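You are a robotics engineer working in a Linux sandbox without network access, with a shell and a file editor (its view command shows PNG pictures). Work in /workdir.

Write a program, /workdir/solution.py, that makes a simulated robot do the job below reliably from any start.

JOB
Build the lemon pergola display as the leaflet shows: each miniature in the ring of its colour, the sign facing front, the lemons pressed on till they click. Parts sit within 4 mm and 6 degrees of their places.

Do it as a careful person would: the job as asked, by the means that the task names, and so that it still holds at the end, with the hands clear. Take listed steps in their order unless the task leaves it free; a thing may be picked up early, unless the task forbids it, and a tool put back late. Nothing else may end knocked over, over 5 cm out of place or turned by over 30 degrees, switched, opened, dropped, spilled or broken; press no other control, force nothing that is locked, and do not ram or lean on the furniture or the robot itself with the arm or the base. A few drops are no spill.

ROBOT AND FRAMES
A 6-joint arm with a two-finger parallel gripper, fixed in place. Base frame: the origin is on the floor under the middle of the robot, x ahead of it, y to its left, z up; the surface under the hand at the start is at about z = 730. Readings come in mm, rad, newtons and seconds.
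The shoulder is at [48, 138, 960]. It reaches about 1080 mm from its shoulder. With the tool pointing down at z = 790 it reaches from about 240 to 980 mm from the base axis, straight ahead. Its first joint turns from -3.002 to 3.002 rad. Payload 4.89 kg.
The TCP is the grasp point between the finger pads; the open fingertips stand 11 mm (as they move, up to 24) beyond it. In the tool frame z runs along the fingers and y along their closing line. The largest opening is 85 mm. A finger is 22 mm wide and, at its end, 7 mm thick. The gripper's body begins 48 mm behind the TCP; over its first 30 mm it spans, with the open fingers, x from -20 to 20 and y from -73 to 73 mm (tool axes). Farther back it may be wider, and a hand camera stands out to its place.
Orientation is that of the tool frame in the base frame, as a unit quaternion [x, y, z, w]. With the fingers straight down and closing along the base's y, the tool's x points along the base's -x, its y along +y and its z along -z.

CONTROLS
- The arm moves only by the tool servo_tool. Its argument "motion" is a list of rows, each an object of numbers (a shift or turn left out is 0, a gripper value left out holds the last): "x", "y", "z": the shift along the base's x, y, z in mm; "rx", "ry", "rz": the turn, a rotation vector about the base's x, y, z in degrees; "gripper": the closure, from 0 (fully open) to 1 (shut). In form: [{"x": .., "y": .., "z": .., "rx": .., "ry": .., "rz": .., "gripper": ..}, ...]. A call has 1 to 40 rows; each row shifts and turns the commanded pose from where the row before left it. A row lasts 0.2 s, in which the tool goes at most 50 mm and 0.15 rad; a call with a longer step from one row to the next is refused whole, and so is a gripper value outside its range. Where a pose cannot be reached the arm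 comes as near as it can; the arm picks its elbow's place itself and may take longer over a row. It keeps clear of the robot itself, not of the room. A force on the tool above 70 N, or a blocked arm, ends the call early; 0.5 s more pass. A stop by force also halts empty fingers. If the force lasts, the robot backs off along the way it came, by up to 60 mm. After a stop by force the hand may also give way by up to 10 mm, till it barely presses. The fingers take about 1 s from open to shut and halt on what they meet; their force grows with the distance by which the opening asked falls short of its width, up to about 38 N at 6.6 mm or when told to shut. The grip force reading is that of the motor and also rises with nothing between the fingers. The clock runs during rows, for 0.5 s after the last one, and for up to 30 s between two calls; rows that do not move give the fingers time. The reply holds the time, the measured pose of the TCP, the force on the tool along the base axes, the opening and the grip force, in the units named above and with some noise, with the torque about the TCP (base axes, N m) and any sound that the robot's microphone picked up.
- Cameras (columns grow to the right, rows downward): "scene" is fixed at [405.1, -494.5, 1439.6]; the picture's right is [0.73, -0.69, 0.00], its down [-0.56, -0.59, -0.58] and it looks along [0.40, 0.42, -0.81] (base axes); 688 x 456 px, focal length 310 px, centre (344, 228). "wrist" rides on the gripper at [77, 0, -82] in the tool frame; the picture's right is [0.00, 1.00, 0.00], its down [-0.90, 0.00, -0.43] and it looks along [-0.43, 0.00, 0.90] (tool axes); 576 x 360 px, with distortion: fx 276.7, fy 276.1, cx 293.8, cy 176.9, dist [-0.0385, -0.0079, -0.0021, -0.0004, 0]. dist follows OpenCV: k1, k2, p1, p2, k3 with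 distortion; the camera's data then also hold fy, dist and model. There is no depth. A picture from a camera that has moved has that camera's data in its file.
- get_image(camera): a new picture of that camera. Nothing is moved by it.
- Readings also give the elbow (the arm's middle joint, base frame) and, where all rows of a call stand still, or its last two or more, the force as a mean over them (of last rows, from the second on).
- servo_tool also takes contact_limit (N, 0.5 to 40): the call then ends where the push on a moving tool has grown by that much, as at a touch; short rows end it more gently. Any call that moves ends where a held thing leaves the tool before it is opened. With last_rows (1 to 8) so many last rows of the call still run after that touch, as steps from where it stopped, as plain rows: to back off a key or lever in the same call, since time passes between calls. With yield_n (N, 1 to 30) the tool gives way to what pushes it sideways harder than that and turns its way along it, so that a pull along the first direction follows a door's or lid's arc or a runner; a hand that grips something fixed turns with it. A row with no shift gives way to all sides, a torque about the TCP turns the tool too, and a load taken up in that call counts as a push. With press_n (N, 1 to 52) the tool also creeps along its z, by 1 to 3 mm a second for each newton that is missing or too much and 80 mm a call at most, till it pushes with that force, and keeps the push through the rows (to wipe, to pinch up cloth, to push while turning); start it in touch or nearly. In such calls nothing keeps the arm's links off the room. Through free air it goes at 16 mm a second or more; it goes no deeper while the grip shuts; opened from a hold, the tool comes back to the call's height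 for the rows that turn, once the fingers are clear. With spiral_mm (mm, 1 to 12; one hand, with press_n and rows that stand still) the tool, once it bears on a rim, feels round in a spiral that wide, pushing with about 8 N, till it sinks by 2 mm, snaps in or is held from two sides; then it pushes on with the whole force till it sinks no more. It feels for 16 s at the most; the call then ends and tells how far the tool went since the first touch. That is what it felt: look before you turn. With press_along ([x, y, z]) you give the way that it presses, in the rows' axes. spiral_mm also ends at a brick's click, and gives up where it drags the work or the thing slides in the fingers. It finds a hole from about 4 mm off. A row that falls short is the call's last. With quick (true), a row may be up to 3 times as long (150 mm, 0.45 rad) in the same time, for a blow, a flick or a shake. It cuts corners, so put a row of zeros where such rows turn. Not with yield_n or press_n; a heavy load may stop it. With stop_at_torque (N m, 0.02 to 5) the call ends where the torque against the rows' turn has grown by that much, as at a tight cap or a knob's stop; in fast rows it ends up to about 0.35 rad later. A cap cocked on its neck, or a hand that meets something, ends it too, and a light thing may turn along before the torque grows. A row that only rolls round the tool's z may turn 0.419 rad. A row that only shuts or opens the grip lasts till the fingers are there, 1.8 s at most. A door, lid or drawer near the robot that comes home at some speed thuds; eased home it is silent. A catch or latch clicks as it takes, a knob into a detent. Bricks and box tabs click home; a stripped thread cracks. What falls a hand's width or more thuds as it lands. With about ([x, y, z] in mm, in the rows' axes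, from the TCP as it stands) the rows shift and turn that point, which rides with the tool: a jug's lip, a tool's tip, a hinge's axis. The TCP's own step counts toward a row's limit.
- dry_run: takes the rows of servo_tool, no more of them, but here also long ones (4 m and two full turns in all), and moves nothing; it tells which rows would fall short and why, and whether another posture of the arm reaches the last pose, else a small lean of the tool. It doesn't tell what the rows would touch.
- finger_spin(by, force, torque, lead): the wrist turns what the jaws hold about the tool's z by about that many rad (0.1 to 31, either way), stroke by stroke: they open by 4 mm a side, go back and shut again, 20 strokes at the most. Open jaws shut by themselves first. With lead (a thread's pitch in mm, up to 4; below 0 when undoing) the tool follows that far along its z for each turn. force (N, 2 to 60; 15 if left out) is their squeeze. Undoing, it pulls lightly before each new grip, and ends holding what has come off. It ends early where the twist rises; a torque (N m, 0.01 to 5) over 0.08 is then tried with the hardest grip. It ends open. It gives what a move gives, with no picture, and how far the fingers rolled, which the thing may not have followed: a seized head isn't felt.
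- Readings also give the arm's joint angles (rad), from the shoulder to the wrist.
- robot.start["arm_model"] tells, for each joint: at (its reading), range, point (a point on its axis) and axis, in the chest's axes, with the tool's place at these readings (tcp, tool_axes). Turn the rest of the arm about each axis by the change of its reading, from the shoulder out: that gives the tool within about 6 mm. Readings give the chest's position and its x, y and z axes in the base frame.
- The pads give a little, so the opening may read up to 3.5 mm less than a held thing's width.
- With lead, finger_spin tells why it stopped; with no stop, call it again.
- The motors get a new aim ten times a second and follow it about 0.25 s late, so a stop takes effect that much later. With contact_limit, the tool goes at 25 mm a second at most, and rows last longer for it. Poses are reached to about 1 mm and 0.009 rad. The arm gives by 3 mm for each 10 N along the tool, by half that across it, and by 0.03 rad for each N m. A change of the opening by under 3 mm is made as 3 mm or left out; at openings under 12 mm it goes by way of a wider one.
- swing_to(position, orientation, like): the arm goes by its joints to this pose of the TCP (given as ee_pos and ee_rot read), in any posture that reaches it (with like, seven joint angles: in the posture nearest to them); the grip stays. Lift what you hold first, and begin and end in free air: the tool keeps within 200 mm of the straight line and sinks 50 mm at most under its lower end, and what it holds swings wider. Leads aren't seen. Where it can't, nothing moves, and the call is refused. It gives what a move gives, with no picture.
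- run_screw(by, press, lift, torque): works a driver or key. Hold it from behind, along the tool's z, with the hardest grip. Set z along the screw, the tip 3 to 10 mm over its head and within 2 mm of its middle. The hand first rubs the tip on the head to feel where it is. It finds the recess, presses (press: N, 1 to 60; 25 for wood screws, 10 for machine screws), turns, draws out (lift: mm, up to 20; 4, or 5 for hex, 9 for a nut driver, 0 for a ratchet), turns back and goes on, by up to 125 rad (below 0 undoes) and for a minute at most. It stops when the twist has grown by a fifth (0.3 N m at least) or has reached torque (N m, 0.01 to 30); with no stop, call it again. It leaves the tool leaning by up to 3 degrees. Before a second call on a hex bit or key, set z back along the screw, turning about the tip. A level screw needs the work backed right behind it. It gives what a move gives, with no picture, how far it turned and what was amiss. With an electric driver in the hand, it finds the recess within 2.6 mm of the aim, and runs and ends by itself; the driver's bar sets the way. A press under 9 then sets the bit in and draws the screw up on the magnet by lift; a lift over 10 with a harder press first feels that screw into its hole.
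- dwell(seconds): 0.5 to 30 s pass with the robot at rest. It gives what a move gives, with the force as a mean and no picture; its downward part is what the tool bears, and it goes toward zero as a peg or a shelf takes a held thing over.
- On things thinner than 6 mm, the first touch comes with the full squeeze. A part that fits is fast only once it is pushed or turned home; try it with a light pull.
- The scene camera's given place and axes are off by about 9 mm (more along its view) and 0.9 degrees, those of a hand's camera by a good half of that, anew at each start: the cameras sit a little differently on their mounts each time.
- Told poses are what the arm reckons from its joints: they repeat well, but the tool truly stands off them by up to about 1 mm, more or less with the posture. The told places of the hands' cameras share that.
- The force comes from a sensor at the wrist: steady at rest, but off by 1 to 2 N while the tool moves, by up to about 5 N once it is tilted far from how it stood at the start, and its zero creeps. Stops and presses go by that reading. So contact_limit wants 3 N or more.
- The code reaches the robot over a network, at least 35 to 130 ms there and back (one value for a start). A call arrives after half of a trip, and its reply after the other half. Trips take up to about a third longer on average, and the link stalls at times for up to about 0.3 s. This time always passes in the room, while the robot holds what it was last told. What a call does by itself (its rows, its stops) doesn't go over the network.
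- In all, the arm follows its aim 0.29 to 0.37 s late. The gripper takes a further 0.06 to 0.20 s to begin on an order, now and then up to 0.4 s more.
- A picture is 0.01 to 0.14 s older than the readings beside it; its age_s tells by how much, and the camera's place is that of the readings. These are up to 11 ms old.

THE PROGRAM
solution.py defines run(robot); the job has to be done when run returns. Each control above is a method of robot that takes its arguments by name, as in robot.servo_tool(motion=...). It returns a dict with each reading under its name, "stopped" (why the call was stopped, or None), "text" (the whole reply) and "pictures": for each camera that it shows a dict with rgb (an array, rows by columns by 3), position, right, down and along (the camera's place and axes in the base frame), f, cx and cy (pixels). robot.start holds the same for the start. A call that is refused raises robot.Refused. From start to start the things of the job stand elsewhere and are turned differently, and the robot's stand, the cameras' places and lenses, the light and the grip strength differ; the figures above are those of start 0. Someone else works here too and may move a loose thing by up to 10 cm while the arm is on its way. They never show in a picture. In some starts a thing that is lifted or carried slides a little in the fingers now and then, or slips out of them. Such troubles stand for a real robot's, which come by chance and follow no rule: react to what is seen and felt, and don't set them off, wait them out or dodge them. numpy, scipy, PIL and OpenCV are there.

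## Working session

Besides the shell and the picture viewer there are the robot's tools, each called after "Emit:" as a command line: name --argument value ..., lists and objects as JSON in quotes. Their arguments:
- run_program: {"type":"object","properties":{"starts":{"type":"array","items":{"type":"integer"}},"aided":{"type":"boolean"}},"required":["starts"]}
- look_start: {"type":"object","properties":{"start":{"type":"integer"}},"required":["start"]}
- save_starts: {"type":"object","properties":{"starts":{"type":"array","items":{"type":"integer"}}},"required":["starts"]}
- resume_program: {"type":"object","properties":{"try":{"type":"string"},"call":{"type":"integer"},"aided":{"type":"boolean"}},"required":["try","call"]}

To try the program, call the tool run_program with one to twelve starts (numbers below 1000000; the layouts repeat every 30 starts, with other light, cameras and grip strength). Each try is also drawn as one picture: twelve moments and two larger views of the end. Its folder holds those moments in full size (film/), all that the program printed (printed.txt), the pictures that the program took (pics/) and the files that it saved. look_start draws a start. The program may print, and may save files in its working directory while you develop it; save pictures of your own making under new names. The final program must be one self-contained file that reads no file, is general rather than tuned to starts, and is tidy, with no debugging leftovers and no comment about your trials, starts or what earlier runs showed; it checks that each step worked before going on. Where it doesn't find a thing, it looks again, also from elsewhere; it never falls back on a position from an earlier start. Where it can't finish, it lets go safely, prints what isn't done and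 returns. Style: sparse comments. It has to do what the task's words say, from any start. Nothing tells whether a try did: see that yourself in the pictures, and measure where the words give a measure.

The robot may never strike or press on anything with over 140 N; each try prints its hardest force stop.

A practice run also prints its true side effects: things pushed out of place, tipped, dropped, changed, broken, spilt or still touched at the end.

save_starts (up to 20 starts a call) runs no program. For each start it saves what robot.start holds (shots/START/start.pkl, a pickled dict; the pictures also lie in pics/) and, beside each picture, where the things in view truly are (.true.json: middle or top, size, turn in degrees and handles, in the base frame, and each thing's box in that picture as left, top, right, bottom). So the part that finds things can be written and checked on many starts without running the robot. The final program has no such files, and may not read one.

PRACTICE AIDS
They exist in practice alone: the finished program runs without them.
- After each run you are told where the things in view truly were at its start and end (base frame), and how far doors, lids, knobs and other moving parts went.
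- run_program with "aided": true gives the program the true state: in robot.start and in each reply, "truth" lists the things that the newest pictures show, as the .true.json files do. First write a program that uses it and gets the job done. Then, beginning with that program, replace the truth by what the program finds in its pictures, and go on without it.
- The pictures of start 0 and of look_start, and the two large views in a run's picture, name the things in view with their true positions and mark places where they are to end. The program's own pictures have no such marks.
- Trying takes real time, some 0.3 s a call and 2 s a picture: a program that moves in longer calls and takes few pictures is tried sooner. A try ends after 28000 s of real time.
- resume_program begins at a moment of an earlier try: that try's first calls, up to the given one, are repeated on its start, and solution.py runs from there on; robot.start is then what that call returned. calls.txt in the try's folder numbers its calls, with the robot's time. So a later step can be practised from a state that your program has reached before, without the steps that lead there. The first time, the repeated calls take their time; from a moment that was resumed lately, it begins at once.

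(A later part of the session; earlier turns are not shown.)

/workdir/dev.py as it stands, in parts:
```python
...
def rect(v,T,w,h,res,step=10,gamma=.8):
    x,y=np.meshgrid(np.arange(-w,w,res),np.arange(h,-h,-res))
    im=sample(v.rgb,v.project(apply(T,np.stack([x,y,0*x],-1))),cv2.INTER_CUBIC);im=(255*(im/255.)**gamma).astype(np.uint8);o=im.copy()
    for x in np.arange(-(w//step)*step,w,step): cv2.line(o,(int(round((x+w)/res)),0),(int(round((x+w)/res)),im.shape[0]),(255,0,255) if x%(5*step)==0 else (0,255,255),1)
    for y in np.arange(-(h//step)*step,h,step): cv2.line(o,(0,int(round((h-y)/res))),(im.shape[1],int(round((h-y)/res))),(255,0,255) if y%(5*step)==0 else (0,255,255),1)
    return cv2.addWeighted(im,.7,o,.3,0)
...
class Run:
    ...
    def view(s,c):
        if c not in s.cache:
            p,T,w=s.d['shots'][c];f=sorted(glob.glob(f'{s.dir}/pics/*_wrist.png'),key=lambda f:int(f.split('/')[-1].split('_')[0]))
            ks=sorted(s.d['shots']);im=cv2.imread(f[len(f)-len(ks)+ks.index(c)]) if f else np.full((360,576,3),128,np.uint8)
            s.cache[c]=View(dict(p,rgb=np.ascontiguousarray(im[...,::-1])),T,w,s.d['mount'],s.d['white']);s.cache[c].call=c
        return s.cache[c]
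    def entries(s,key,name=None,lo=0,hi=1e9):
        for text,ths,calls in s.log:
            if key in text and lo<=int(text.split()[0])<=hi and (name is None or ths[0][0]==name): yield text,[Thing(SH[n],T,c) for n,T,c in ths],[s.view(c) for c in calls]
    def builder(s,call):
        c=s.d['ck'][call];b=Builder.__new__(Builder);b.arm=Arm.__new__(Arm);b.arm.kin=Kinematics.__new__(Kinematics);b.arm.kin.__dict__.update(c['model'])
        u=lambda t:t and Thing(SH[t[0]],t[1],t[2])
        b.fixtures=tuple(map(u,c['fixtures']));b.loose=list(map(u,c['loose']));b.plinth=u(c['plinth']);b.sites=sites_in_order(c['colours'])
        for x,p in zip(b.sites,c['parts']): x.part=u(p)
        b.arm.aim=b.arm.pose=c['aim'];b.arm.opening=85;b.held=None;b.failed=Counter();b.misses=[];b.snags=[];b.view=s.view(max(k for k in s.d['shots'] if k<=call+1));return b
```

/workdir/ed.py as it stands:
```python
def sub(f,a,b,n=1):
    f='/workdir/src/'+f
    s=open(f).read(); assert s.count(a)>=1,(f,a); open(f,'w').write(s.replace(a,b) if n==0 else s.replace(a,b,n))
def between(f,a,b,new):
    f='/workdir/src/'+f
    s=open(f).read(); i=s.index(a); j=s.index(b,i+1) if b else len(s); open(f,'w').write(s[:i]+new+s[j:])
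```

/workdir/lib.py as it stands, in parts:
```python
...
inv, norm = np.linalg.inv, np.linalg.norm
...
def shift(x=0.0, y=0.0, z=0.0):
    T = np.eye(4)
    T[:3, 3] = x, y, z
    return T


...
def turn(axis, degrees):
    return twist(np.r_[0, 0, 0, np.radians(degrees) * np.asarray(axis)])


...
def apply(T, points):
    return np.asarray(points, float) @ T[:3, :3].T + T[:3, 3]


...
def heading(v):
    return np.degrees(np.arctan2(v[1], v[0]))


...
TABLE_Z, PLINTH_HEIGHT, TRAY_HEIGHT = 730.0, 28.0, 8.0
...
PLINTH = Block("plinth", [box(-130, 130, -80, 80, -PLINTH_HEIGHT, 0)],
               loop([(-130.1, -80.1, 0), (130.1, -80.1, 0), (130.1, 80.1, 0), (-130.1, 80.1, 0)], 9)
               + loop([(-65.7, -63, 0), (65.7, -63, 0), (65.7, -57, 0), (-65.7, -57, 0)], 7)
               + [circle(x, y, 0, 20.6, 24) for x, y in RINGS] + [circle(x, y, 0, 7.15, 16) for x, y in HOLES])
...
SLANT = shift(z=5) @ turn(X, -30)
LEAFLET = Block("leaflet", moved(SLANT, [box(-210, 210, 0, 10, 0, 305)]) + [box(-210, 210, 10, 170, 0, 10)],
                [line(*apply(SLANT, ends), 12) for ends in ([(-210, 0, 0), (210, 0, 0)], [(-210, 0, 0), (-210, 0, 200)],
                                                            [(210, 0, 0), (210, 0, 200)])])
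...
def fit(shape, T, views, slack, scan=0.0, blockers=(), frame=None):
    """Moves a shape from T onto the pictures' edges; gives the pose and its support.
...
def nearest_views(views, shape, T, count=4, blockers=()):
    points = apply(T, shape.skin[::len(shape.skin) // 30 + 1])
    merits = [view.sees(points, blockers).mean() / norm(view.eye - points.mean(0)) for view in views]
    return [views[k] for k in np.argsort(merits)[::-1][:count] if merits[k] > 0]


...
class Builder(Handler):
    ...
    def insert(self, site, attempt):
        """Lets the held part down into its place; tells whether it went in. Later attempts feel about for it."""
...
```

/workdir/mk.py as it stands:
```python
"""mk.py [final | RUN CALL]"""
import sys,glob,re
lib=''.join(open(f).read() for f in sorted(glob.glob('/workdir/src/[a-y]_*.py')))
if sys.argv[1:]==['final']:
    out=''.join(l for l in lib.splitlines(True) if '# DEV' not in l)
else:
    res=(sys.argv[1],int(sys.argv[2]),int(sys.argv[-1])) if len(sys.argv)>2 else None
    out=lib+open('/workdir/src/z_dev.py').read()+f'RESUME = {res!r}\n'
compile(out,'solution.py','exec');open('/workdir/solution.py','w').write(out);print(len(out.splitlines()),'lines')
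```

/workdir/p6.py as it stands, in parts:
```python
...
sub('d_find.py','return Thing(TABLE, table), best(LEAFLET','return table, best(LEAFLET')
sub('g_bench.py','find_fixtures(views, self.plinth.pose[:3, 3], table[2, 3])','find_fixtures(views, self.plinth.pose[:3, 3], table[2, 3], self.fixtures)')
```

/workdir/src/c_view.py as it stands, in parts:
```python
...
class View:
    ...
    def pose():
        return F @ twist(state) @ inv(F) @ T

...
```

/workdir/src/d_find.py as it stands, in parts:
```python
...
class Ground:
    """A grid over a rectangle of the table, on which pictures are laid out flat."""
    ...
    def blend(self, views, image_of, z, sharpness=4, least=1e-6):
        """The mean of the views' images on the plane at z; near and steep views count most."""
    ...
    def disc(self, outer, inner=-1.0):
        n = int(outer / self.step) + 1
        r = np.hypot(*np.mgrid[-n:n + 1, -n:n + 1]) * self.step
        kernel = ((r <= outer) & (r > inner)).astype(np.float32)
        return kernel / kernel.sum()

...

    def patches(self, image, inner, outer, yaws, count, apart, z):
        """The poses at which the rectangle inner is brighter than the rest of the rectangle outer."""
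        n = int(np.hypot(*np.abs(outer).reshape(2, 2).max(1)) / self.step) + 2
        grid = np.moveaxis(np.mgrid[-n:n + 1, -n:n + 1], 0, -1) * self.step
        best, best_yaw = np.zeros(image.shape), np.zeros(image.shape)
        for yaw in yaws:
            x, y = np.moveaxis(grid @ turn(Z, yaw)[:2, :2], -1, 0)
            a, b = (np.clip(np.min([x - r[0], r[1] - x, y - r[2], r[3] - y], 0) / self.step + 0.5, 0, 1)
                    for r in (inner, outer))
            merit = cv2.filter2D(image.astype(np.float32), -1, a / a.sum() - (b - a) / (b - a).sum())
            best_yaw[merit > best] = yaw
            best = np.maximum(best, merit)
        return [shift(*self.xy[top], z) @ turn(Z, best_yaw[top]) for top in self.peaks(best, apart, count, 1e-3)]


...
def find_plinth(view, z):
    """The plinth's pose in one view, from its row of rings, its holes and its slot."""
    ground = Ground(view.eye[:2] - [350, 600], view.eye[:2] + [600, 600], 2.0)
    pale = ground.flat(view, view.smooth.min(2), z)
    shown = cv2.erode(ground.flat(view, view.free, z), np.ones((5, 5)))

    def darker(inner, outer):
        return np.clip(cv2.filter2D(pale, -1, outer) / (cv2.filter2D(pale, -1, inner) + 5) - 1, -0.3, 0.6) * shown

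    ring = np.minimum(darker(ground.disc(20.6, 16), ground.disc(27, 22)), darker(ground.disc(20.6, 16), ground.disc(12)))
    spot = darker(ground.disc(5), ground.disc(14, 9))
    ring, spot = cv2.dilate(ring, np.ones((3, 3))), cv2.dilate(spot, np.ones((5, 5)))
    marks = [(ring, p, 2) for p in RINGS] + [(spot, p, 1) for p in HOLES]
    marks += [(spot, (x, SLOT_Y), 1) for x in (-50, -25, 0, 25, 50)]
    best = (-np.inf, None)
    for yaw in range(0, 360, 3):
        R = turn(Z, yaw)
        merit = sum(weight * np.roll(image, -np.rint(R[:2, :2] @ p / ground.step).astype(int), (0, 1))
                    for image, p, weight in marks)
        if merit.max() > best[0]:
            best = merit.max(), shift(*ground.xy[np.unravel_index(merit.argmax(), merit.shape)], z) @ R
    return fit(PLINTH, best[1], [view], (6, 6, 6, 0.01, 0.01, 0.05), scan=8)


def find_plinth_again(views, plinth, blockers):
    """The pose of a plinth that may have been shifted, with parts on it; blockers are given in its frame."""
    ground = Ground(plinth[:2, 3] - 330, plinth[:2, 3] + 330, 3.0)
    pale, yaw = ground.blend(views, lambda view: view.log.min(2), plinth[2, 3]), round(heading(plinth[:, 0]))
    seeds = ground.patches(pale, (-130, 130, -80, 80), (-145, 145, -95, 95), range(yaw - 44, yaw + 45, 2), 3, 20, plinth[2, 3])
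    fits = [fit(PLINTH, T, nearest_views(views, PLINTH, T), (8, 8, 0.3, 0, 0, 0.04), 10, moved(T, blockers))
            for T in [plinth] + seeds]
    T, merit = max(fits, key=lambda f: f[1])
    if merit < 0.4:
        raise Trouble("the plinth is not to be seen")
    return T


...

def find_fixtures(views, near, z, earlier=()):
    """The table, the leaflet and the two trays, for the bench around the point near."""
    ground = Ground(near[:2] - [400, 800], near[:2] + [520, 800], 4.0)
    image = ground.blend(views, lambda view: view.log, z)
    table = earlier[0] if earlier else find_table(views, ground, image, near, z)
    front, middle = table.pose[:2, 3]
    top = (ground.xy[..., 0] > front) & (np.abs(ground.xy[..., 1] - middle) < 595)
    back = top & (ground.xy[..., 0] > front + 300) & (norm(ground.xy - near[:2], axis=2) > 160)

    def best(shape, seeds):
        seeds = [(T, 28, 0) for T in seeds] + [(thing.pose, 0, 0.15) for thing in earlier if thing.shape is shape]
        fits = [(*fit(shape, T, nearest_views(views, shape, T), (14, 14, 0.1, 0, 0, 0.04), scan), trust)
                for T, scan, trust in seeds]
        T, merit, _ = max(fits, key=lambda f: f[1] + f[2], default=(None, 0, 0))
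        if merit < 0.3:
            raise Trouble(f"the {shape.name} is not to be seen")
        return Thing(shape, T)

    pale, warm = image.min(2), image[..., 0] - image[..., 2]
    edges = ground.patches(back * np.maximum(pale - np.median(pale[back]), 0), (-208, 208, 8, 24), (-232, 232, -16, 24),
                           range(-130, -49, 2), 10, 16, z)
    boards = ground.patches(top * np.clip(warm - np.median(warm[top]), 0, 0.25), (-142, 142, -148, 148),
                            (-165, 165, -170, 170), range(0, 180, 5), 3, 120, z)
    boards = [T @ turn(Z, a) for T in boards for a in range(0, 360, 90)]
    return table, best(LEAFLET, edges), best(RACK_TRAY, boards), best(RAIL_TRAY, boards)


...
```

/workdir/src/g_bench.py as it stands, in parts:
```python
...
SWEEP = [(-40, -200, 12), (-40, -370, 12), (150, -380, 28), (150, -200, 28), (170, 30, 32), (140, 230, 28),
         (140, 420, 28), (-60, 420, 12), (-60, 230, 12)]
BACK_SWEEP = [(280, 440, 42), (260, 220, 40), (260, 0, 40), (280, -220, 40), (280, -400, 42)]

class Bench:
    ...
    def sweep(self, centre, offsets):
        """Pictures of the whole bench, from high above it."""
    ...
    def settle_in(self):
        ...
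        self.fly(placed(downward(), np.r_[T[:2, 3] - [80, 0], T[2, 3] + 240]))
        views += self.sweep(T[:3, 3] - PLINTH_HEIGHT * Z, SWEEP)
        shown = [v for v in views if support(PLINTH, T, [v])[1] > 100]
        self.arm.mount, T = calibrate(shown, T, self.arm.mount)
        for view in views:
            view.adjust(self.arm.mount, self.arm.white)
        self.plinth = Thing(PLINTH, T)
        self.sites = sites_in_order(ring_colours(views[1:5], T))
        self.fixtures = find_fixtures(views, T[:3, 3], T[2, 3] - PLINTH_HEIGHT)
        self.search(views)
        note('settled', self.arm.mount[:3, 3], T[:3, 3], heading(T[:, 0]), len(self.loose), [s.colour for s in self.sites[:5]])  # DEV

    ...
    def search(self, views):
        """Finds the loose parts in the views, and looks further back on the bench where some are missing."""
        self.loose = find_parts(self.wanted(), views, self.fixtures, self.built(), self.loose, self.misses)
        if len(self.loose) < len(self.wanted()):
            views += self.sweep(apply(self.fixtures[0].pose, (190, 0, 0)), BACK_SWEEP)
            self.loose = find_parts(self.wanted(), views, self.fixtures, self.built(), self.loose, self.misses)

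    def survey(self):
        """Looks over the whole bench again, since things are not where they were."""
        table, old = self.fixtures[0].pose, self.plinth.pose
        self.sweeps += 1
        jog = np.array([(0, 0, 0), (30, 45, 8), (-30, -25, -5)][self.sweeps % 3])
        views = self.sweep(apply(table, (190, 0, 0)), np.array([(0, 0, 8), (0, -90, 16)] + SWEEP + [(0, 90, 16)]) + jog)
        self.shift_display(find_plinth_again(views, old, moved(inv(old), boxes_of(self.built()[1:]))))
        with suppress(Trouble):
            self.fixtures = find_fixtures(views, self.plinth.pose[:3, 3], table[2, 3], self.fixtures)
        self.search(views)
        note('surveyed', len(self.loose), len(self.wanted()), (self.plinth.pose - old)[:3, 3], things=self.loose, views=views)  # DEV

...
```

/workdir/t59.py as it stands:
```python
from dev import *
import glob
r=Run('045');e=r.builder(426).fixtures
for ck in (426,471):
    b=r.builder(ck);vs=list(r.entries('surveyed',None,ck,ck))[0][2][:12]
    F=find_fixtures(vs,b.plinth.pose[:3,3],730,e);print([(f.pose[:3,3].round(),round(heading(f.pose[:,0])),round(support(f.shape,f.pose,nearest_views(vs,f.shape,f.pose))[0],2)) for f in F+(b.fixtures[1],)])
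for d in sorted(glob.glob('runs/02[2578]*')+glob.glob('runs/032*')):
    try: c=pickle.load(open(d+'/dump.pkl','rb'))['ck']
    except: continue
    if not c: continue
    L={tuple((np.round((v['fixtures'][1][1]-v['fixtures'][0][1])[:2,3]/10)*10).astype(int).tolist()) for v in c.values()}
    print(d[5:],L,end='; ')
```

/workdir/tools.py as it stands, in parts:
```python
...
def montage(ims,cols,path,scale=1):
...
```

View /workdir/tmp/a.png

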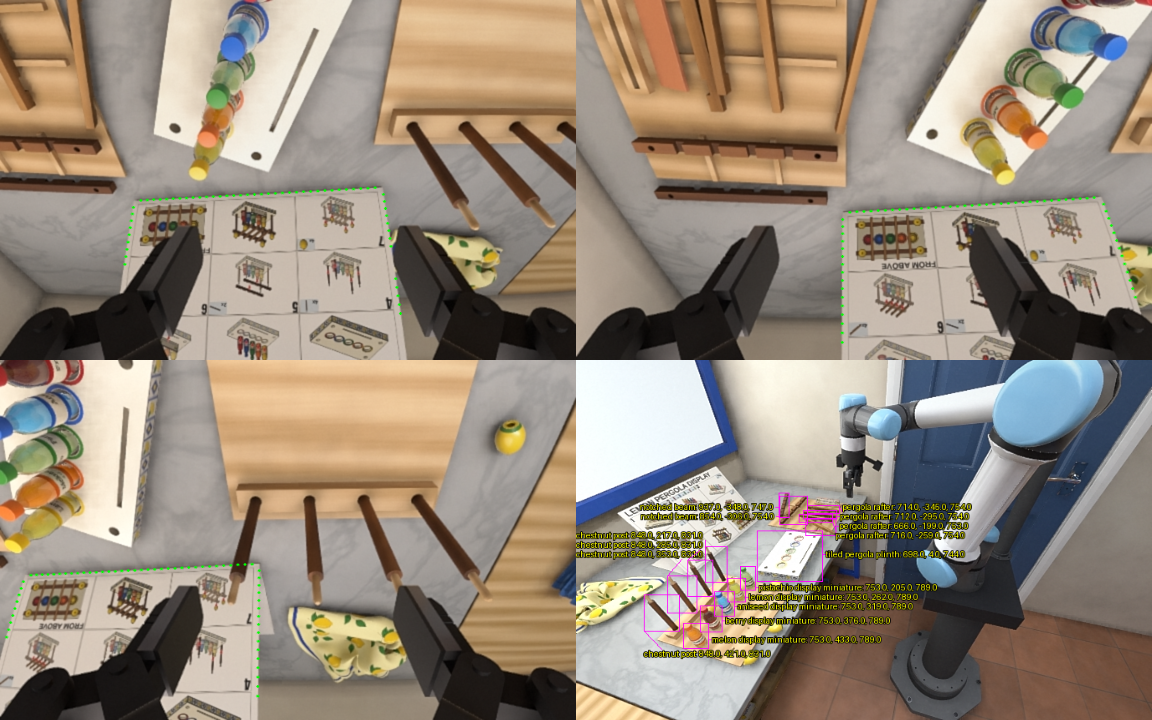

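```bash
cd /workdir && cat > t61.py <<'E'
from dev import *
r=Run('045');b=r.builder(426);vs=list(r.entries('surveyed',None,426,426))[0][2]
L=b.fixtures[1]
T=L.pose@SLANT@shift(z=150)@turn(X,90)
ims=[rect(v,T,230,170,0.8,10) for v in nearest_views(vs,LEAFLET,L.pose,4)]
montage(ims,2,'tmp/a.png')
E
python3 t61.py; cat src/c_view.py
```

```text
# ---------------------------------------------------------------- pictures

# hue, its spread, range of saturation, range of brightness (the plinth's top is 1)
TINTS = {"yellow": (54, 13, (0.42, 9), (0.3, 9)), "orange": (23, 10, (0.54, 9), (0.55, 9)),
         "green": (115, 40, (0.3, 9), (0.1, 9)), "blue": (220, 25, (0.38, 9), (0.3, 9)),
         "red": (354, 13, (0.4, 9), (0.35, 9)), "dark": (20, 18, (0.3, 9), (0.02, 0.45)),
         "brown": (19, 13, (0.3, 9), (0.02, 0.83)), "oak": (28, 11, (0.36, 9), (0.1, 1.1)),
         "pine": (33, 8, (0.24, 0.58), (0.35, 9)), "clay": (14, 12, (0.28, 9), (0.2, 9)),
         "pale": (0, 999, (-1, 0.24), (0.3, 9)), "white": (0, 999, (-1, 0.2), (0.78, 9))}
COLOURS = ("yellow", "orange", "green", "blue", "red")


class View:
    """A picture of the hand camera, with the tool's pose and the opening when it was taken."""

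    def __init__(self, picture, tool, opening, mount, white):
        self.rgb = picture["rgb"]
        axes = np.array([picture["right"], picture["down"], picture["along"]]).T
        self.told = placed(twist(np.r_[0, 0, 0, Rotation.from_matrix(axes).as_rotvec()]), picture["position"])
        self.tool, self.opening = tool, opening
        self.focal = np.array([picture["f"], picture.get("fy", picture["f"])])
        self.centre = np.array([picture["cx"], picture["cy"]]) - 0.5
        self.dist = np.array(picture.get("dist", np.zeros(5)), float)
        self.size = np.array(self.rgb.shape[1::-1])
        self.fingers = moved(tool, hand_boxes(round(opening))[:12])
        self.smooth = cv2.GaussianBlur(self.rgb.astype(np.float32), (0, 0), 0.7)
        self.smooth *= 128 / max(np.median(self.smooth), 40)
        self.twin = None
        self.adjust(mount, white)

    def adjust(self, mount, white=None):
        if white is not None:
            balanced = cv2.GaussianBlur((self.rgb / white).astype(np.float32), (0, 0), 0.7)
            self.hsv, self.log, self.tints = cv2.cvtColor(balanced, cv2.COLOR_RGB2HSV), np.log(balanced + 0.04), {}
            self.chroma = balanced @ np.float32([[-325, -160], [600, 160], [-275, 0]])
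        self.pose = self.told @ mount
        self.eye = self.pose[:3, 3]

    def moved_to(self, tool):
        """The same camera at another pose of the tool, to tell what it would see."""
        other = copy.copy(self)
        other.pose = tool @ inv(self.tool) @ self.pose
        other.eye, other.fingers = other.pose[:3, 3], moved(tool, hand_boxes(85)[:12])
        return other

    def project(self, points):
        c = (points - self.eye) @ self.pose[:3, :3]
        depth = np.maximum(c[..., 2], 1.0)
        x, y = c[..., 0] / depth, c[..., 1] / depth
        r = np.minimum(x * x + y * y, 2.5)
        k1, k2, p1, p2, k3 = self.dist
        gain = 1 + r * (k1 + r * (k2 + r * k3))
        bent = np.stack([x * gain + 2 * p1 * x * y + p2 * (r + 2 * x * x),
                         y * gain + 2 * p2 * x * y + p1 * (r + 2 * y * y)], -1)
        return bent * self.focal + self.centre

    def rays(self, pixels):
        flat = (np.asarray(pixels, float).reshape(-1, 1, 2) - self.centre) / self.focal
        return np.c_[cv2.undistortPoints(flat, np.eye(3), self.dist)[:, 0], np.ones(len(flat))] @ self.pose[:3, :3].T

    def on_plane(self, pixels, z):
        rays = self.rays(pixels)
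        return self.eye + rays * ((z - self.eye[2]) / np.minimum(rays[:, 2], -0.05))[:, None]

    def inside(self, pixels, margin=4):
        return ((pixels > margin) & (pixels < self.size - 1 - margin)).all(-1)

    def sees(self, points, blockers=()):
        return self.inside(self.project(points)) & ~hidden(self.fingers + list(blockers), points, self.eye, 1.0)

    @cached_property
    def free(self):
        """1 where the picture shows the room, 0 where it shows the fingers."""
        mask = np.ones(self.size[::-1], np.float32)
        for finger in self.fingers:
            corners = np.clip(self.project(skin([(finger[0], finger[1] + 1)], 999)), -2000, 2000)
            cv2.fillConvexPoly(mask, cv2.convexHull(corners.astype(np.int32)), 0)
        return cv2.erode(mask, np.ones((5, 5)), borderValue=0)

    def tint(self, name):
        """How well each pixel matches a named colour, from 0 to 1."""
        if name not in self.tints:
            hue, spread, saturation, value = TINTS[name]
            h, s, v = np.moveaxis(self.hsv, 2, 0)
            margins = [(spread - np.abs((h - hue + 180) % 360 - 180)) / 5, (s - saturation[0]) / 0.1,
                       (saturation[1] - s) / 0.1, (v - value[0]) / 0.06, (value[1] - v) / 0.1]
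            self.tints[name] = np.clip(np.min(margins, 0) + 0.5, 0, 1)
        return self.tints[name]

    def normals(self, points, tangents):
        pixels = self.project(points)
        along = unit(self.project(points + 0.2 * tangents) - pixels)
        return pixels, np.stack([-along[..., 1], along[..., 0]], -1)

    def contrast(self, shape, pixels, normals, reach):
        """The colour gradient across the outline, in steps of half a pixel along the normals.

        With a twin picture, only edges count that both show at the same pixels.
        """
        steps = np.arange(-reach - 1, reach + 1.1, 0.5)
        across = pixels[:, None] + steps[:, None] * normals[:, None]
        along = normals[:, None, ::-1] * [1, -1]
        image = self.chroma if shape is LEMON else self.smooth
        colours = sum(sample(image, across + s * along, cv2.INTER_CUBIC) for s in (-1, 0, 1)) / 3
        gradient = norm(colours[:, 2:] - colours[:, :-2], axis=2)
        if self.twin:
            gradient = np.minimum(gradient, self.twin.contrast(shape, pixels, normals, reach)[1])
        return steps[1:-1], gradient

    def edges(self, shape, points, tangents, reach):
        """The picture's edge next to each outline point: pixel, normal and weight."""
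        pixels, normals = self.normals(points, tangents)
        steps, g = self.contrast(shape, pixels, normals, reach)
        peaks = (g[:, 1:-1] >= g[:, :-2]) & (g[:, 1:-1] > g[:, 2:])
        merit = peaks * np.sqrt(g[:, 1:-1]) * np.exp(-0.7 * (steps[1:-1] / reach) ** 2)
        rows, best = np.arange(len(points)), merit.argmax(1) + 1
        a, b, c = g[rows, best - 1], g[rows, best], g[rows, best + 1]
        offset = steps[best] + np.clip(0.25 * (a - c) / np.minimum(a - 2 * b + c, -1e-6), -0.5, 0.5)
        return pixels + offset[:, None] * normals, normals, peaks.any(1) * b ** 2 / (b ** 2 + 100)


def sample(image, pixels, how=cv2.INTER_LINEAR):
    pixels = np.clip(pixels, -9, 9999).astype(np.float32)
    return cv2.remap(image, pixels[..., 0], pixels[..., 1], how)


def outline_in(view, shape, T, blockers=()):
    """The outline points of a shape at T that the view shows, in the shape's frame."""
    points, tangents = shape.outline(apply(inv(T), view.eye))
    if not len(points):
        return points, tangents
    ray = unit(apply(inv(T), view.eye) - points)
    seen = view.sees(apply(T, points), blockers) & (np.abs((ray * tangents).sum(1)) < 0.97)
    return points[seen], tangents[seen]


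def calibrate(views, T, mount):
    """The camera's true seat on its mount and the plinth's pose, from views of the plinth."""
    x = np.r_[mount[:3, 3], rotvec(mount), T[:3, 3], np.radians(heading(T[:, 0]))]

    def unpack(x):
        for view in views:
            view.adjust(twist(x[:6]))
        return twist(np.r_[x[6:9], 0, 0, x[9]])

    def misfit(x):
        T = unpack(x)
        errors = [((view.project(apply(T, points)) - pixels) * normals).sum(1) * weights
                  for view, points, pixels, normals, weights in matches]
        return np.concatenate(errors + [x[:3] / 8, x[3:6] / 0.015])

    unpack(x)
    own = [fit(PLINTH, T, [view], (8, 8, 8, 0.02, 0.02, 0.05), scan=12)[0] for view in views]
    for reach in (2, 1.5, 1.5):
        matches = []
        for view, S in zip(views, own):
            points, tangents = outline_in(view, PLINTH, S)
            matches.append((view, points, *view.edges(PLINTH, apply(S, points), tangents @ S[:3, :3].T, reach)))
        if reach == 2:
            x = least_squares(misfit, x, loss="soft_l1", x_scale="jac").x
        x = least_squares(misfit, x, loss="cauchy", f_scale=0.3, x_scale="jac").x
        own = [unpack(x)] * len(views)
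    return twist(x[:6]), own[0]


def support(shape, T, views, blockers=()):
    """The share of the visible outline that lies on an edge of the pictures, and its number of points."""
    hits = []
    for view in views:
        points, tangents = outline_in(view, shape, T, blockers)
        if len(points):
            found, _, weights = view.edges(shape, apply(T, points), tangents @ T[:3, :3].T, 2)
            hits.append(weights * np.exp(-((found - view.project(apply(T, points))) ** 2).sum(1) / 1.5))
    hits = np.concatenate(hits + [np.zeros(0)])
    return hits.sum() / (len(hits) + 3), len(hits)


def tinted(views, T, blockers, name, points, outward=None):
    """The share of a thing's points that show a colour, of those that face the cameras."""
    points, values = apply(T, points), [np.zeros(0)]
    for view in views:
        seen = view.sees(points, blockers)
        if outward is not None:
            seen &= (unit(view.eye - points) @ T[:3, :3] * outward).sum(1) > 0.1
        values.append(sample(view.tint(name), view.project(points)[None])[0][seen])
    values = np.concatenate(values)
    return values.mean() if len(values) else 0.0


def motion_of(view, points, centre, normals):
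    """How far each point's picture moves along its normal for a small shift and turn about the centre."""
    pixels = view.project(points)
    by_shift = np.stack([((view.project(points + 0.1 * e) - pixels) * normals).sum(1) for e in (X, Y, Z)], 1) / 0.1
    return np.c_[by_shift, np.cross(points - centre, by_shift)]


def fit(shape, T, views, slack, scan=0.0, blockers=(), frame=None):
    """Moves a shape from T onto the pictures' edges; gives the pose and its support.

    slack is the doubt in T as three shifts and three turns (rad) in the given frame, by default
    the base's axes at the shape's origin. With scan, so many mm around T are searched first.
    """
    F = shift(*T[:3, 3]) if frame is None else frame
    axes, slack = F[:3, :3], np.maximum(slack, 1e-5)
    to_base = np.kron(np.eye(2), axes)
    state = np.zeros(6)

    def pose():
        return F @ twist(state) @ inv(F) @ T

    def outlines():
        S = pose()
        for view in views:
            points, tangents = outline_in(view, shape, S, blockers)
            if len(points):
                yield view, apply(S, points), tangents @ S[:3, :3].T

    if scan:
        steps, tables = [], []
        for view, points, tangents in outlines():
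            pixels, normals = view.normals(points, tangents)
            steps.append(motion_of(view, points, F[:3, 3], normals) @ to_base)
            g = view.contrast(shape, pixels, normals, 40)[1]
            g = ndimage.maximum_filter1d(g / (g + 15), 3, axis=1)
            tables.append(g - ndimage.uniform_filter1d(g, 21, axis=1))
        if steps:
            steps, tables = np.vstack(steps), np.vstack(tables)
            rows, rng = np.arange(len(steps)), np.random.default_rng(0)
            spread = slack * scan / slack[:3].max()
            pool = np.zeros((1, 6))
            for width, count in ((1, 4000), (0.3, 1500), (0.1, 800)):
                trials = pool[rng.integers(len(pool), size=count)] + rng.uniform(-1, 1, (count, 6)) * spread * width
                pool = np.vstack([pool, trials])
                cells = np.clip(np.rint(2 * pool @ steps.T + 81), 0, tables.shape[1] - 1).astype(int)
                merit = tables[rows, cells].mean(1) - 0.002 * ((pool / spread) ** 2).sum(1)
                pool = pool[np.argsort(-merit)[:12]]
            state = pool[0]
    for reach in (3, 2.5, 2, 1.5, 1.5):
        rows, errors, weights = [], [], []
        for view, points, tangents in outlines():
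            found, normals, weight = view.edges(shape, points, tangents, reach)
            rows.append(motion_of(view, points, apply(F, state[:3]), normals) @ to_base)
            errors.append(((found - view.project(points)) * normals).sum(1))
            weights.append(weight)
        if not rows:
            return T, 0.0
        J, errors, weights = np.vstack(rows), np.concatenate(errors), np.concatenate(weights)
        step = np.zeros(6)
        for _ in range(4):
            w = weights / (1 + ((errors - J @ step) / (reach / 3)) ** 2)
            step = np.linalg.solve(J.T @ (w[:, None] * J) + np.diag(slack ** -2.0),
                                   J.T @ (w * errors) - state / slack ** 2)
        state = state + step
    return pose(), support(shape, pose(), views, blockers)[0]
```

View /workdir/tmp/a.png

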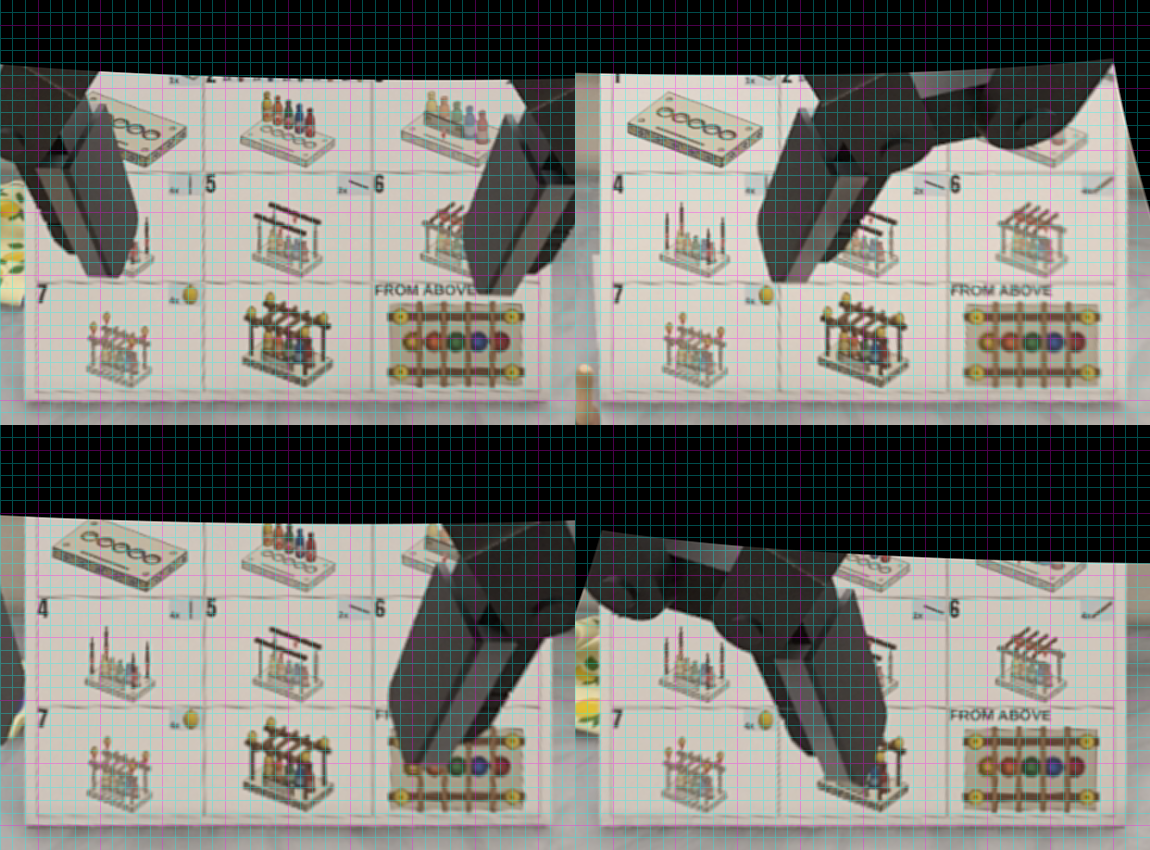

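```bash
cd /workdir && cp -r src src_bak7 && cat > e4.py <<'E'
from ed import *
sub('src/d_find.py','''    def patches(self, image, inner, outer, yaws, count, apart, z):''','''    def match(self, marks, yaws, z):
        """The pose at which a pattern of marks, given as (image, place, weight), is brightest."""
        best = (-np.inf, None)
        for yaw in yaws:
            R = turn(Z, yaw)
            merit = sum(weight * np.roll(image, -np.rint(R[:2, :2] @ p / self.step).astype(int), (0, 1))
                        for image, p, weight in marks)
            if merit.max() > best[0]:
                best = merit.max(), shift(*self.xy[np.unravel_index(merit.argmax(), merit.shape)], z) @ R
        return best[1]

    def patches(self, image, inner, outer, yaws, count, apart, z):''')
between('src/d_find.py','''    best = (-np.inf, None)
    for yaw in range(0, 360, 3):''','''def find_plinth_again''','''    return fit(PLINTH, ground.match(marks, range(0, 360, 3), z), [view], (6, 6, 6, 0.01, 0.01, 0.05), scan=8)


''')
sub('src/d_find.py','''def find_fixtures(views, near, z, earlier=()):''','''def guess_leaflet(views, ground, where, z):
    """The leaflet's rough pose within a region of the ground, from its two lower rows of drawings."""
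    marks = []
    for _, y, height in apply(SLANT, [42 * Z, 128 * Z]):
        pale = ground.blend(views, lambda view: view.log[..., 2], z + height)
        ink = cv2.morphologyEx(pale, cv2.MORPH_BLACKHAT, (ground.disc(48) > 0).astype(np.uint8))
        ink = np.minimum(cv2.filter2D(np.minimum(ink, 0.6), -1, ground.disc(12)), 0.35) * where
        marks += [(ink, (x + dx, y), 1) for x in (-135, 0, 135) for dx in (-12, 12)]
        marks += [(ink, (x, y), -1) for x in (-195, -185, -80, -55, 60, 198)]
    return ground.match(marks, range(-130, -49, 2), z)


def find_fixtures(views, near, z, earlier=()):''')
E
cat ed.py; python3 e4.py; sed -n '/^def find_plinth(/,/^def find_table/p' src/d_find.py | sed -n 10,22p
cat > t62.py <<'E'
from dev import *
import sys
for name in sys.argv[1:]:
  r=Run(name)
  sets=[(t.split()[0],v[:12]) for t,_,v in r.entries('surveyed')]
  k0=min(r.d['ck'])
  if k0<60: sets.insert(0,(k0,[r.view(c) for c in sorted(r.d['shots']) if c<=29]))
  for c,vs in sets:
    b=r.builder(min(r.d['ck'],key=lambda k:abs(k-int(c))));near=b.plinth.pose[:3,3];z=b.fixtures[0].pose[2,3]
    ground = Ground(near[:2] - [400, 800], near[:2] + [520, 800], 4.0)
    front, middle = b.fixtures[0].pose[:2, 3]
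    back=(ground.xy[..., 0] > front+300) & (np.abs(ground.xy[..., 1] - middle) < 595)
    t0=time.time();T=guess_leaflet(vs,ground,back,z)
    rel=inv(b.fixtures[0].pose)@T;old=inv(b.fixtures[0].pose)@b.fixtures[1].pose
    F,m=fit(LEAFLET, T, nearest_views(vs, LEAFLET, T), (14, 14, 0.1, 0, 0, 0.04), 14);F=inv(b.fixtures[0].pose)@F
    print(name,c,rel[:2,3].round(),round(heading(rel[:,0])),'fit',F[:2,3].round(),round(heading(F[:,0])),round(m,2),'old',old[:2,3].round(),round(heading(old[:,0])),round(time.time()-t0,1))
E
python3 t62.py 039 043 044 045
```

```text
def sub(f,a,b,n=1):
    f='/workdir/src/'+f
    s=open(f).read(); assert s.count(a)>=1,(f,a); open(f,'w').write(s.replace(a,b) if n==0 else s.replace(a,b,n))
def between(f,a,b,new):
    f='/workdir/src/'+f
    s=open(f).read(); i=s.index(a); j=s.index(b,i+1) if b else len(s); open(f,'w').write(s[:i]+new+s[j:])
    ring = np.minimum(darker(ground.disc(20.6, 16), ground.disc(27, 22)), darker(ground.disc(20.6, 16), ground.disc(12)))
    spot = darker(ground.disc(5), ground.disc(14, 9))
    ring, spot = cv2.dilate(ring, np.ones((3, 3))), cv2.dilate(spot, np.ones((5, 5)))
    marks = [(ring, p, 2) for p in RINGS] + [(spot, p, 1) for p in HOLES]
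    marks += [(spot, (x, SLOT_Y), 1) for x in (-50, -25, 0, 25, 50)]
    best = (-np.inf, None)
    for yaw in range(0, 360, 3):
        R = turn(Z, yaw)
        merit = sum(weight * np.roll(image, -np.rint(R[:2, :2] @ p / ground.step).astype(int), (0, 1))
                    for image, p, weight in marks)
        if merit.max() > best[0]:
            best = merit.max(), shift(*ground.xy[np.unravel_index(merit.argmax(), merit.shape)], z) @ R
    return fit(PLINTH, best[1], [view], (6, 6, 6, 0.01, 0.01, 0.05), scan=8)Traceback (most recent call last):
  File "/workdir/e4.py", line 2, in <module>
    sub('src/d_find.py','''    def patches(self, image, inner, outer, yaws, count, apart, z):''','''    def match(self, marks, yaws, z):
    ~~~^^^^^^^^^^^^^^^^^^^^^^^^^^^^^^^^^^^^^^^^^^^^^^^^^^^^^^^^^^^^^^^^^^^^^^^^^^^^^^^^^^^^^^^^^^^^^^^^^^^^^^^^^^^^^^^^^^^^^^^^^^^^^^^^^
            """The pose at which a pattern of marks, given as (image, place, weight), is brightest."""
            ^^^^^^^^^^^^^^^^^^^^^^^^^^^^^^^^^^^^^^^^^^^^^^^^^^^^^^^^^^^^^^^^^^^^^^^^^^^^^^^^^^^^^^^^^^
    ...<8 lines>...
    
    
        def patches(self, image, inner, outer, yaws, count, apart, z):''')
        ^^^^^^^^^^^^^^^^^^^^^^^^^^^^^^^^^^^^^^^^^^^^^^^^^^^^^^^^^^^^^^^^^^
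  File "/workdir/ed.py", line 3, in sub
    s=open(f).read(); assert s.count(a)>=1,(f,a); open(f,'w').write(s.replace(a,b) if n==0 else s.replace(a,b,n))
      ~~~~^^^
FileNotFoundError: [Errno 2] No such file or directory: '/workdir/src/src/d_find.py'
Traceback (most recent call last):
  File "/workdir/t62.py", line 13, in <module>
    t0=time.time();T=guess_leaflet(vs,ground,back,z)
                     ^^^^^^^^^^^^^
NameError: name 'guess_leaflet' is not defined
```

```bash
cd /workdir && sed -i "s#'src/d_find#'d_find#" e4.py && python3 e4.py && python3 t62.py 039 043 044 045; cat src/z_dev.py
```

```text
039 277 [417.  -1.] -92 fit [431.  -8.] -86 0.89 old [431.  -8.] -86 0.5
039 327 [421.  -8.] -86 fit [431.  -8.] -86 0.9 old [431.  -8.] -86 0.3
044 302 [418.   6.] -86 fit [423.   5.] -86 0.85 old [423.   5.] -86 0.4
044 349 [418.   3.] -84 fit [423.   2.] -86 0.85 old [423.   2.] -86 0.3
044 396 [418.   5.] -86 fit [423.   4.] -86 0.83 old [423.   4.] -86 0.4
044 443 [418.   6.] -86 fit [424.   5.] -86 0.85 old [423.   5.] -86 0.3
044 490 [414.   4.] -84 fit [423.   3.] -86 0.84 old [423.   3.] -86 0.3
044 537 [414.   6.] -88 fit [423.   4.] -86 0.84 old [423.   4.] -86 0.4
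044 584 [418.   5.] -86 fit [424.   4.] -86 0.84 old [424.   4.] -86 0.4
045 302 [418.   6.] -84 fit [424.   4.] -86 0.85 old [423.   4.] -86 0.3
045 340 [422.  -0.] -80 fit [430.   2.] -83 0.52 old [423.   3.] -86 0.3
045 383 [414.   6.] -88 fit [423.   4.] -86 0.8 old [423.   5.] -86 0.4
045 426 [414.   9.] -92 fit [424.   5.] -86 0.83 old [424.   4.] -86 0.3
045 471 [418.   4.] -84 fit [423.   2.] -86 0.85 old [ 417. -331.] -92 0.3


# ------- dev harness
import pickle, time, traceback, os
LOG = []
class Proxy:
    def __init__(self, robot, calls=0):
        self.r, self.start, self.Refused, self.calls = robot, robot.start, robot.Refused, calls
    def __getattr__(self, name):
        f = getattr(self.r, name)
        def call(**k):
            out = f(**k); self.calls += 1
            if 't' in out: NOW[0] = out['t']
            for l in out['text'].split('\n'):
                if any(w in l for w in ('sound', 'heard', 'click', 'thud')) and name != 'get_image': note('SOUND', l)
            return out
        return call
NOW = [0.0]; ROBOT = [None]
def fmt(x):
    if isinstance(x, (float, np.floating)): return f'{x:.2f}'
    if isinstance(x, (np.ndarray, list, tuple)): return '[' + ' '.join(f'{v:.1f}' if isinstance(v, (float, np.floating)) and not isinstance(x, tuple) else fmt(v) for v in x) + ']'
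    return str(x)
def note(*a, things=(), views=()):
    text = f'{ROBOT[0].calls:4d} {NOW[0]:6.1f} ' + ' '.join(fmt(x) for x in a)
    open('log.txt', 'a').write(text + '\n')
    if views: LOG.append((text, [(t.shape.name, t.pose.copy(), t.colour) for t in things], [v.call for v in views]))
SHOTS = {}
def _look(self):
    picture = self.robot.get_image(camera="wrist")["pictures"]["wrist"]
    v = View(picture, self.pose, self.opening, self.mount, self.white); v.call = self.robot.calls
    SHOTS[v.call] = ({k: x for k, x in picture.items() if k != 'rgb'}, self.pose.copy(), self.opening)
    return v
Arm.look = _look
Arm.error = lambda self: ((self.pose - self.aim)[:3, 3], 1000 * rotvec(self.pose @ inv(self.aim)))
SH = {s.name: s for s in (PLINTH, BEAM, RAFTER, SIGN, BOTTLE, POST, LEMON, TABLE, LEAFLET, RACK_TRAY, RAIL_TRAY, DISPLAY)}
def pack(t): return t and (t.shape.name, t.pose.copy(), t.colour)
def unpack(t): return t and Thing(SH[t[0]], t[1], t[2])
CK = {}
def checkpoint(b):
    CK[ROBOT[0].calls] = dict(fixtures=[pack(t) for t in b.fixtures], loose=[pack(t) for t in b.loose], plinth=pack(b.plinth), parts=[pack(s.part) for s in b.sites],
        colours=[s.colour for s in b.sites[:5]], mount=b.arm.mount, white=b.arm.white, aim=b.arm.aim.copy(), model=b.arm.kin.__dict__.copy(), last=(b.arm.pose.copy(), b.arm.opening))
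    note('--- checkpoint', sum(bool(s.part) for s in b.sites), 'cpu', time.process_time()); dump(b)
def dump(b):
    pickle.dump(dict(log=LOG, shots=SHOTS, ck=CK, mount=b.arm.mount, white=b.arm.white), open('dump.pkl', 'wb'))
def restore(b, c):
    b.fixtures = tuple(map(unpack, c['fixtures'])); b.loose = list(map(unpack, c['loose'])); b.plinth = unpack(c['plinth'])
    b.sites = sites_in_order(c['colours'])
    for s, p in zip(b.sites, c['parts']): s.part = unpack(p); s.clicked = bool(p) and s.shape is LEMON
    b.arm.mount, b.arm.white = c['mount'], c['white']
_run = run
def run(robot):
    ROBOT[0] = robot = Proxy(robot)
    builders = []
    init, settle = Builder.__init__, Builder.settle_in
    def _init(self, r):
        if RESUME:
            c = pickle.load(open(f'/workdir/runs/{RESUME[0]}/dump.pkl', 'rb'))['ck'][RESUME[1]]
            Kinematics.__init__ = lambda k, s: k.__dict__.update(c['model'])
            if 'ee_pos' not in r.start:
                r.start = dict(r.start, ee_pos=c['last'][0][:3, 3], ee_rot=Rotation.from_matrix(c['last'][0][:3, :3]).as_quat(), gripper_width=c['last'][1])
            def _settle(self):
                restore(self, c); robot.calls = RESUME[2]; self.arm.note(robot.dwell(seconds=0.5)); self.arm.resync(); self.look()
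            Builder.settle_in = _settle
        init(self, r); builders.append(self)
    Builder.__init__ = _init
    try:
        _run(robot)
    except Exception:
        note('CRASH', traceback.format_exc()[-700:]); print(traceback.format_exc()[-200:])
    finally:
        Builder.__init__, Builder.settle_in = init, settle
        if builders: dump(builders[0])
    print('calls', robot.calls, 'cpu', round(time.process_time()))
```

```bash
cd /workdir && cat > e4.py <<'E'
from ed import *
between('d_find.py','''    pale, warm = image.min(2)''','''    boards = ground.patches(''','''    pages = [guess_leaflet(views, ground, back, z)]
    pages += [pages[0] @ turn(Z, a) for a in (-6, -3, 3, 6)]
    warm = image[..., 0] - image[..., 2]
''')
sub('d_find.py','best(LEAFLET, edges)','best(LEAFLET, pages)')
sub('g_bench.py','''        self.fixtures = find_fixtures(views, T[:3, 3], T[2, 3] - PLINTH_HEIGHT)
        self.search(views)''','''        centre = T[:3, 3] - PLINTH_HEIGHT * Z
        try:
            self.fixtures = find_fixtures(views, centre, centre[2])
        except Trouble:
            views += self.sweep(centre, SWEEP + SWEEP_JOGS[1])
            self.fixtures = find_fixtures(views, centre, centre[2])
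        self.search(views)''')
sub('g_bench.py','''        jog = np.array([(0, 0, 0), (30, 45, 8), (-30, -25, -5)][self.sweeps % 3])
        views = self.sweep(apply(table, (190, 0, 0)), np.array([(0, 0, 8), (0, -90, 16)] + SWEEP + [(0, 90, 16)]) + jog)''','''        spots = [(0, 0, 8), (0, -90, 16), *SWEEP, (0, 90, 16)] + SWEEP_JOGS[self.sweeps % 3]
        views = self.sweep(apply(table, (190, 0, 0)), spots)''')
sub('g_bench.py','''BACK_SWEEP =''','''SWEEP_JOGS = np.array([(0, 0, 0), (30, 45, 8), (-30, -25, -5)])
BACK_SWEEP =''')
E
python3 e4.py && python3 t59.py | head -2 && python3 mk.py && cat sm.sh lg.sh
```

```text
[(array([399., -46., 730.]), 0, np.float64(0.33)), (array([823., -42., 730.]), -86, np.float64(0.85)), (array([582., 277., 730.]), -89, np.float64(0.61)), (array([ 619., -378.,  730.]), -93, np.float64(0.62)), (array([823., -42., 730.]), -86, np.float64(0.84))]
[(array([399., -46., 730.]), 0, np.float64(0.6)), (array([822., -42., 730.]), -86, np.float64(0.85)), (array([582., 277., 730.]), -90, np.float64(0.63)), (array([ 619., -378.,  730.]), -93, np.float64(0.6)), (array([ 816., -375.,  730.]), -92, np.float64(0.53))]
2217 lines
#!/bin/bash
# summary of runs: sm.sh 022
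for d in /workdir/runs/$1_start*; do n=$(basename $d); echo "=== $n"; ./lg.sh $n 'TROUBLE|STOP|CRASH|stage|hemmed|tight|set down|touch|thud|crash|pop|press ' ${2:-170} | head -${3:-22}
./lg.sh $n 'lowered|inspect' 200 | awk '{if($3=="inspect"){printf "\n%s:", substr($4,1,3)} else printf " %.1f",$5}' | tr '\n' ' '; echo; done
#!/bin/bash
# lg.sh RUN [grep-pattern] 
cat /workdir/runs/$1*/log.txt | sed 's/stopped in row \([0-9]*\):.*got/row \1/; s/  */ /g' | grep -E "${2:-.}" | cut -c1-${3:-200}
```

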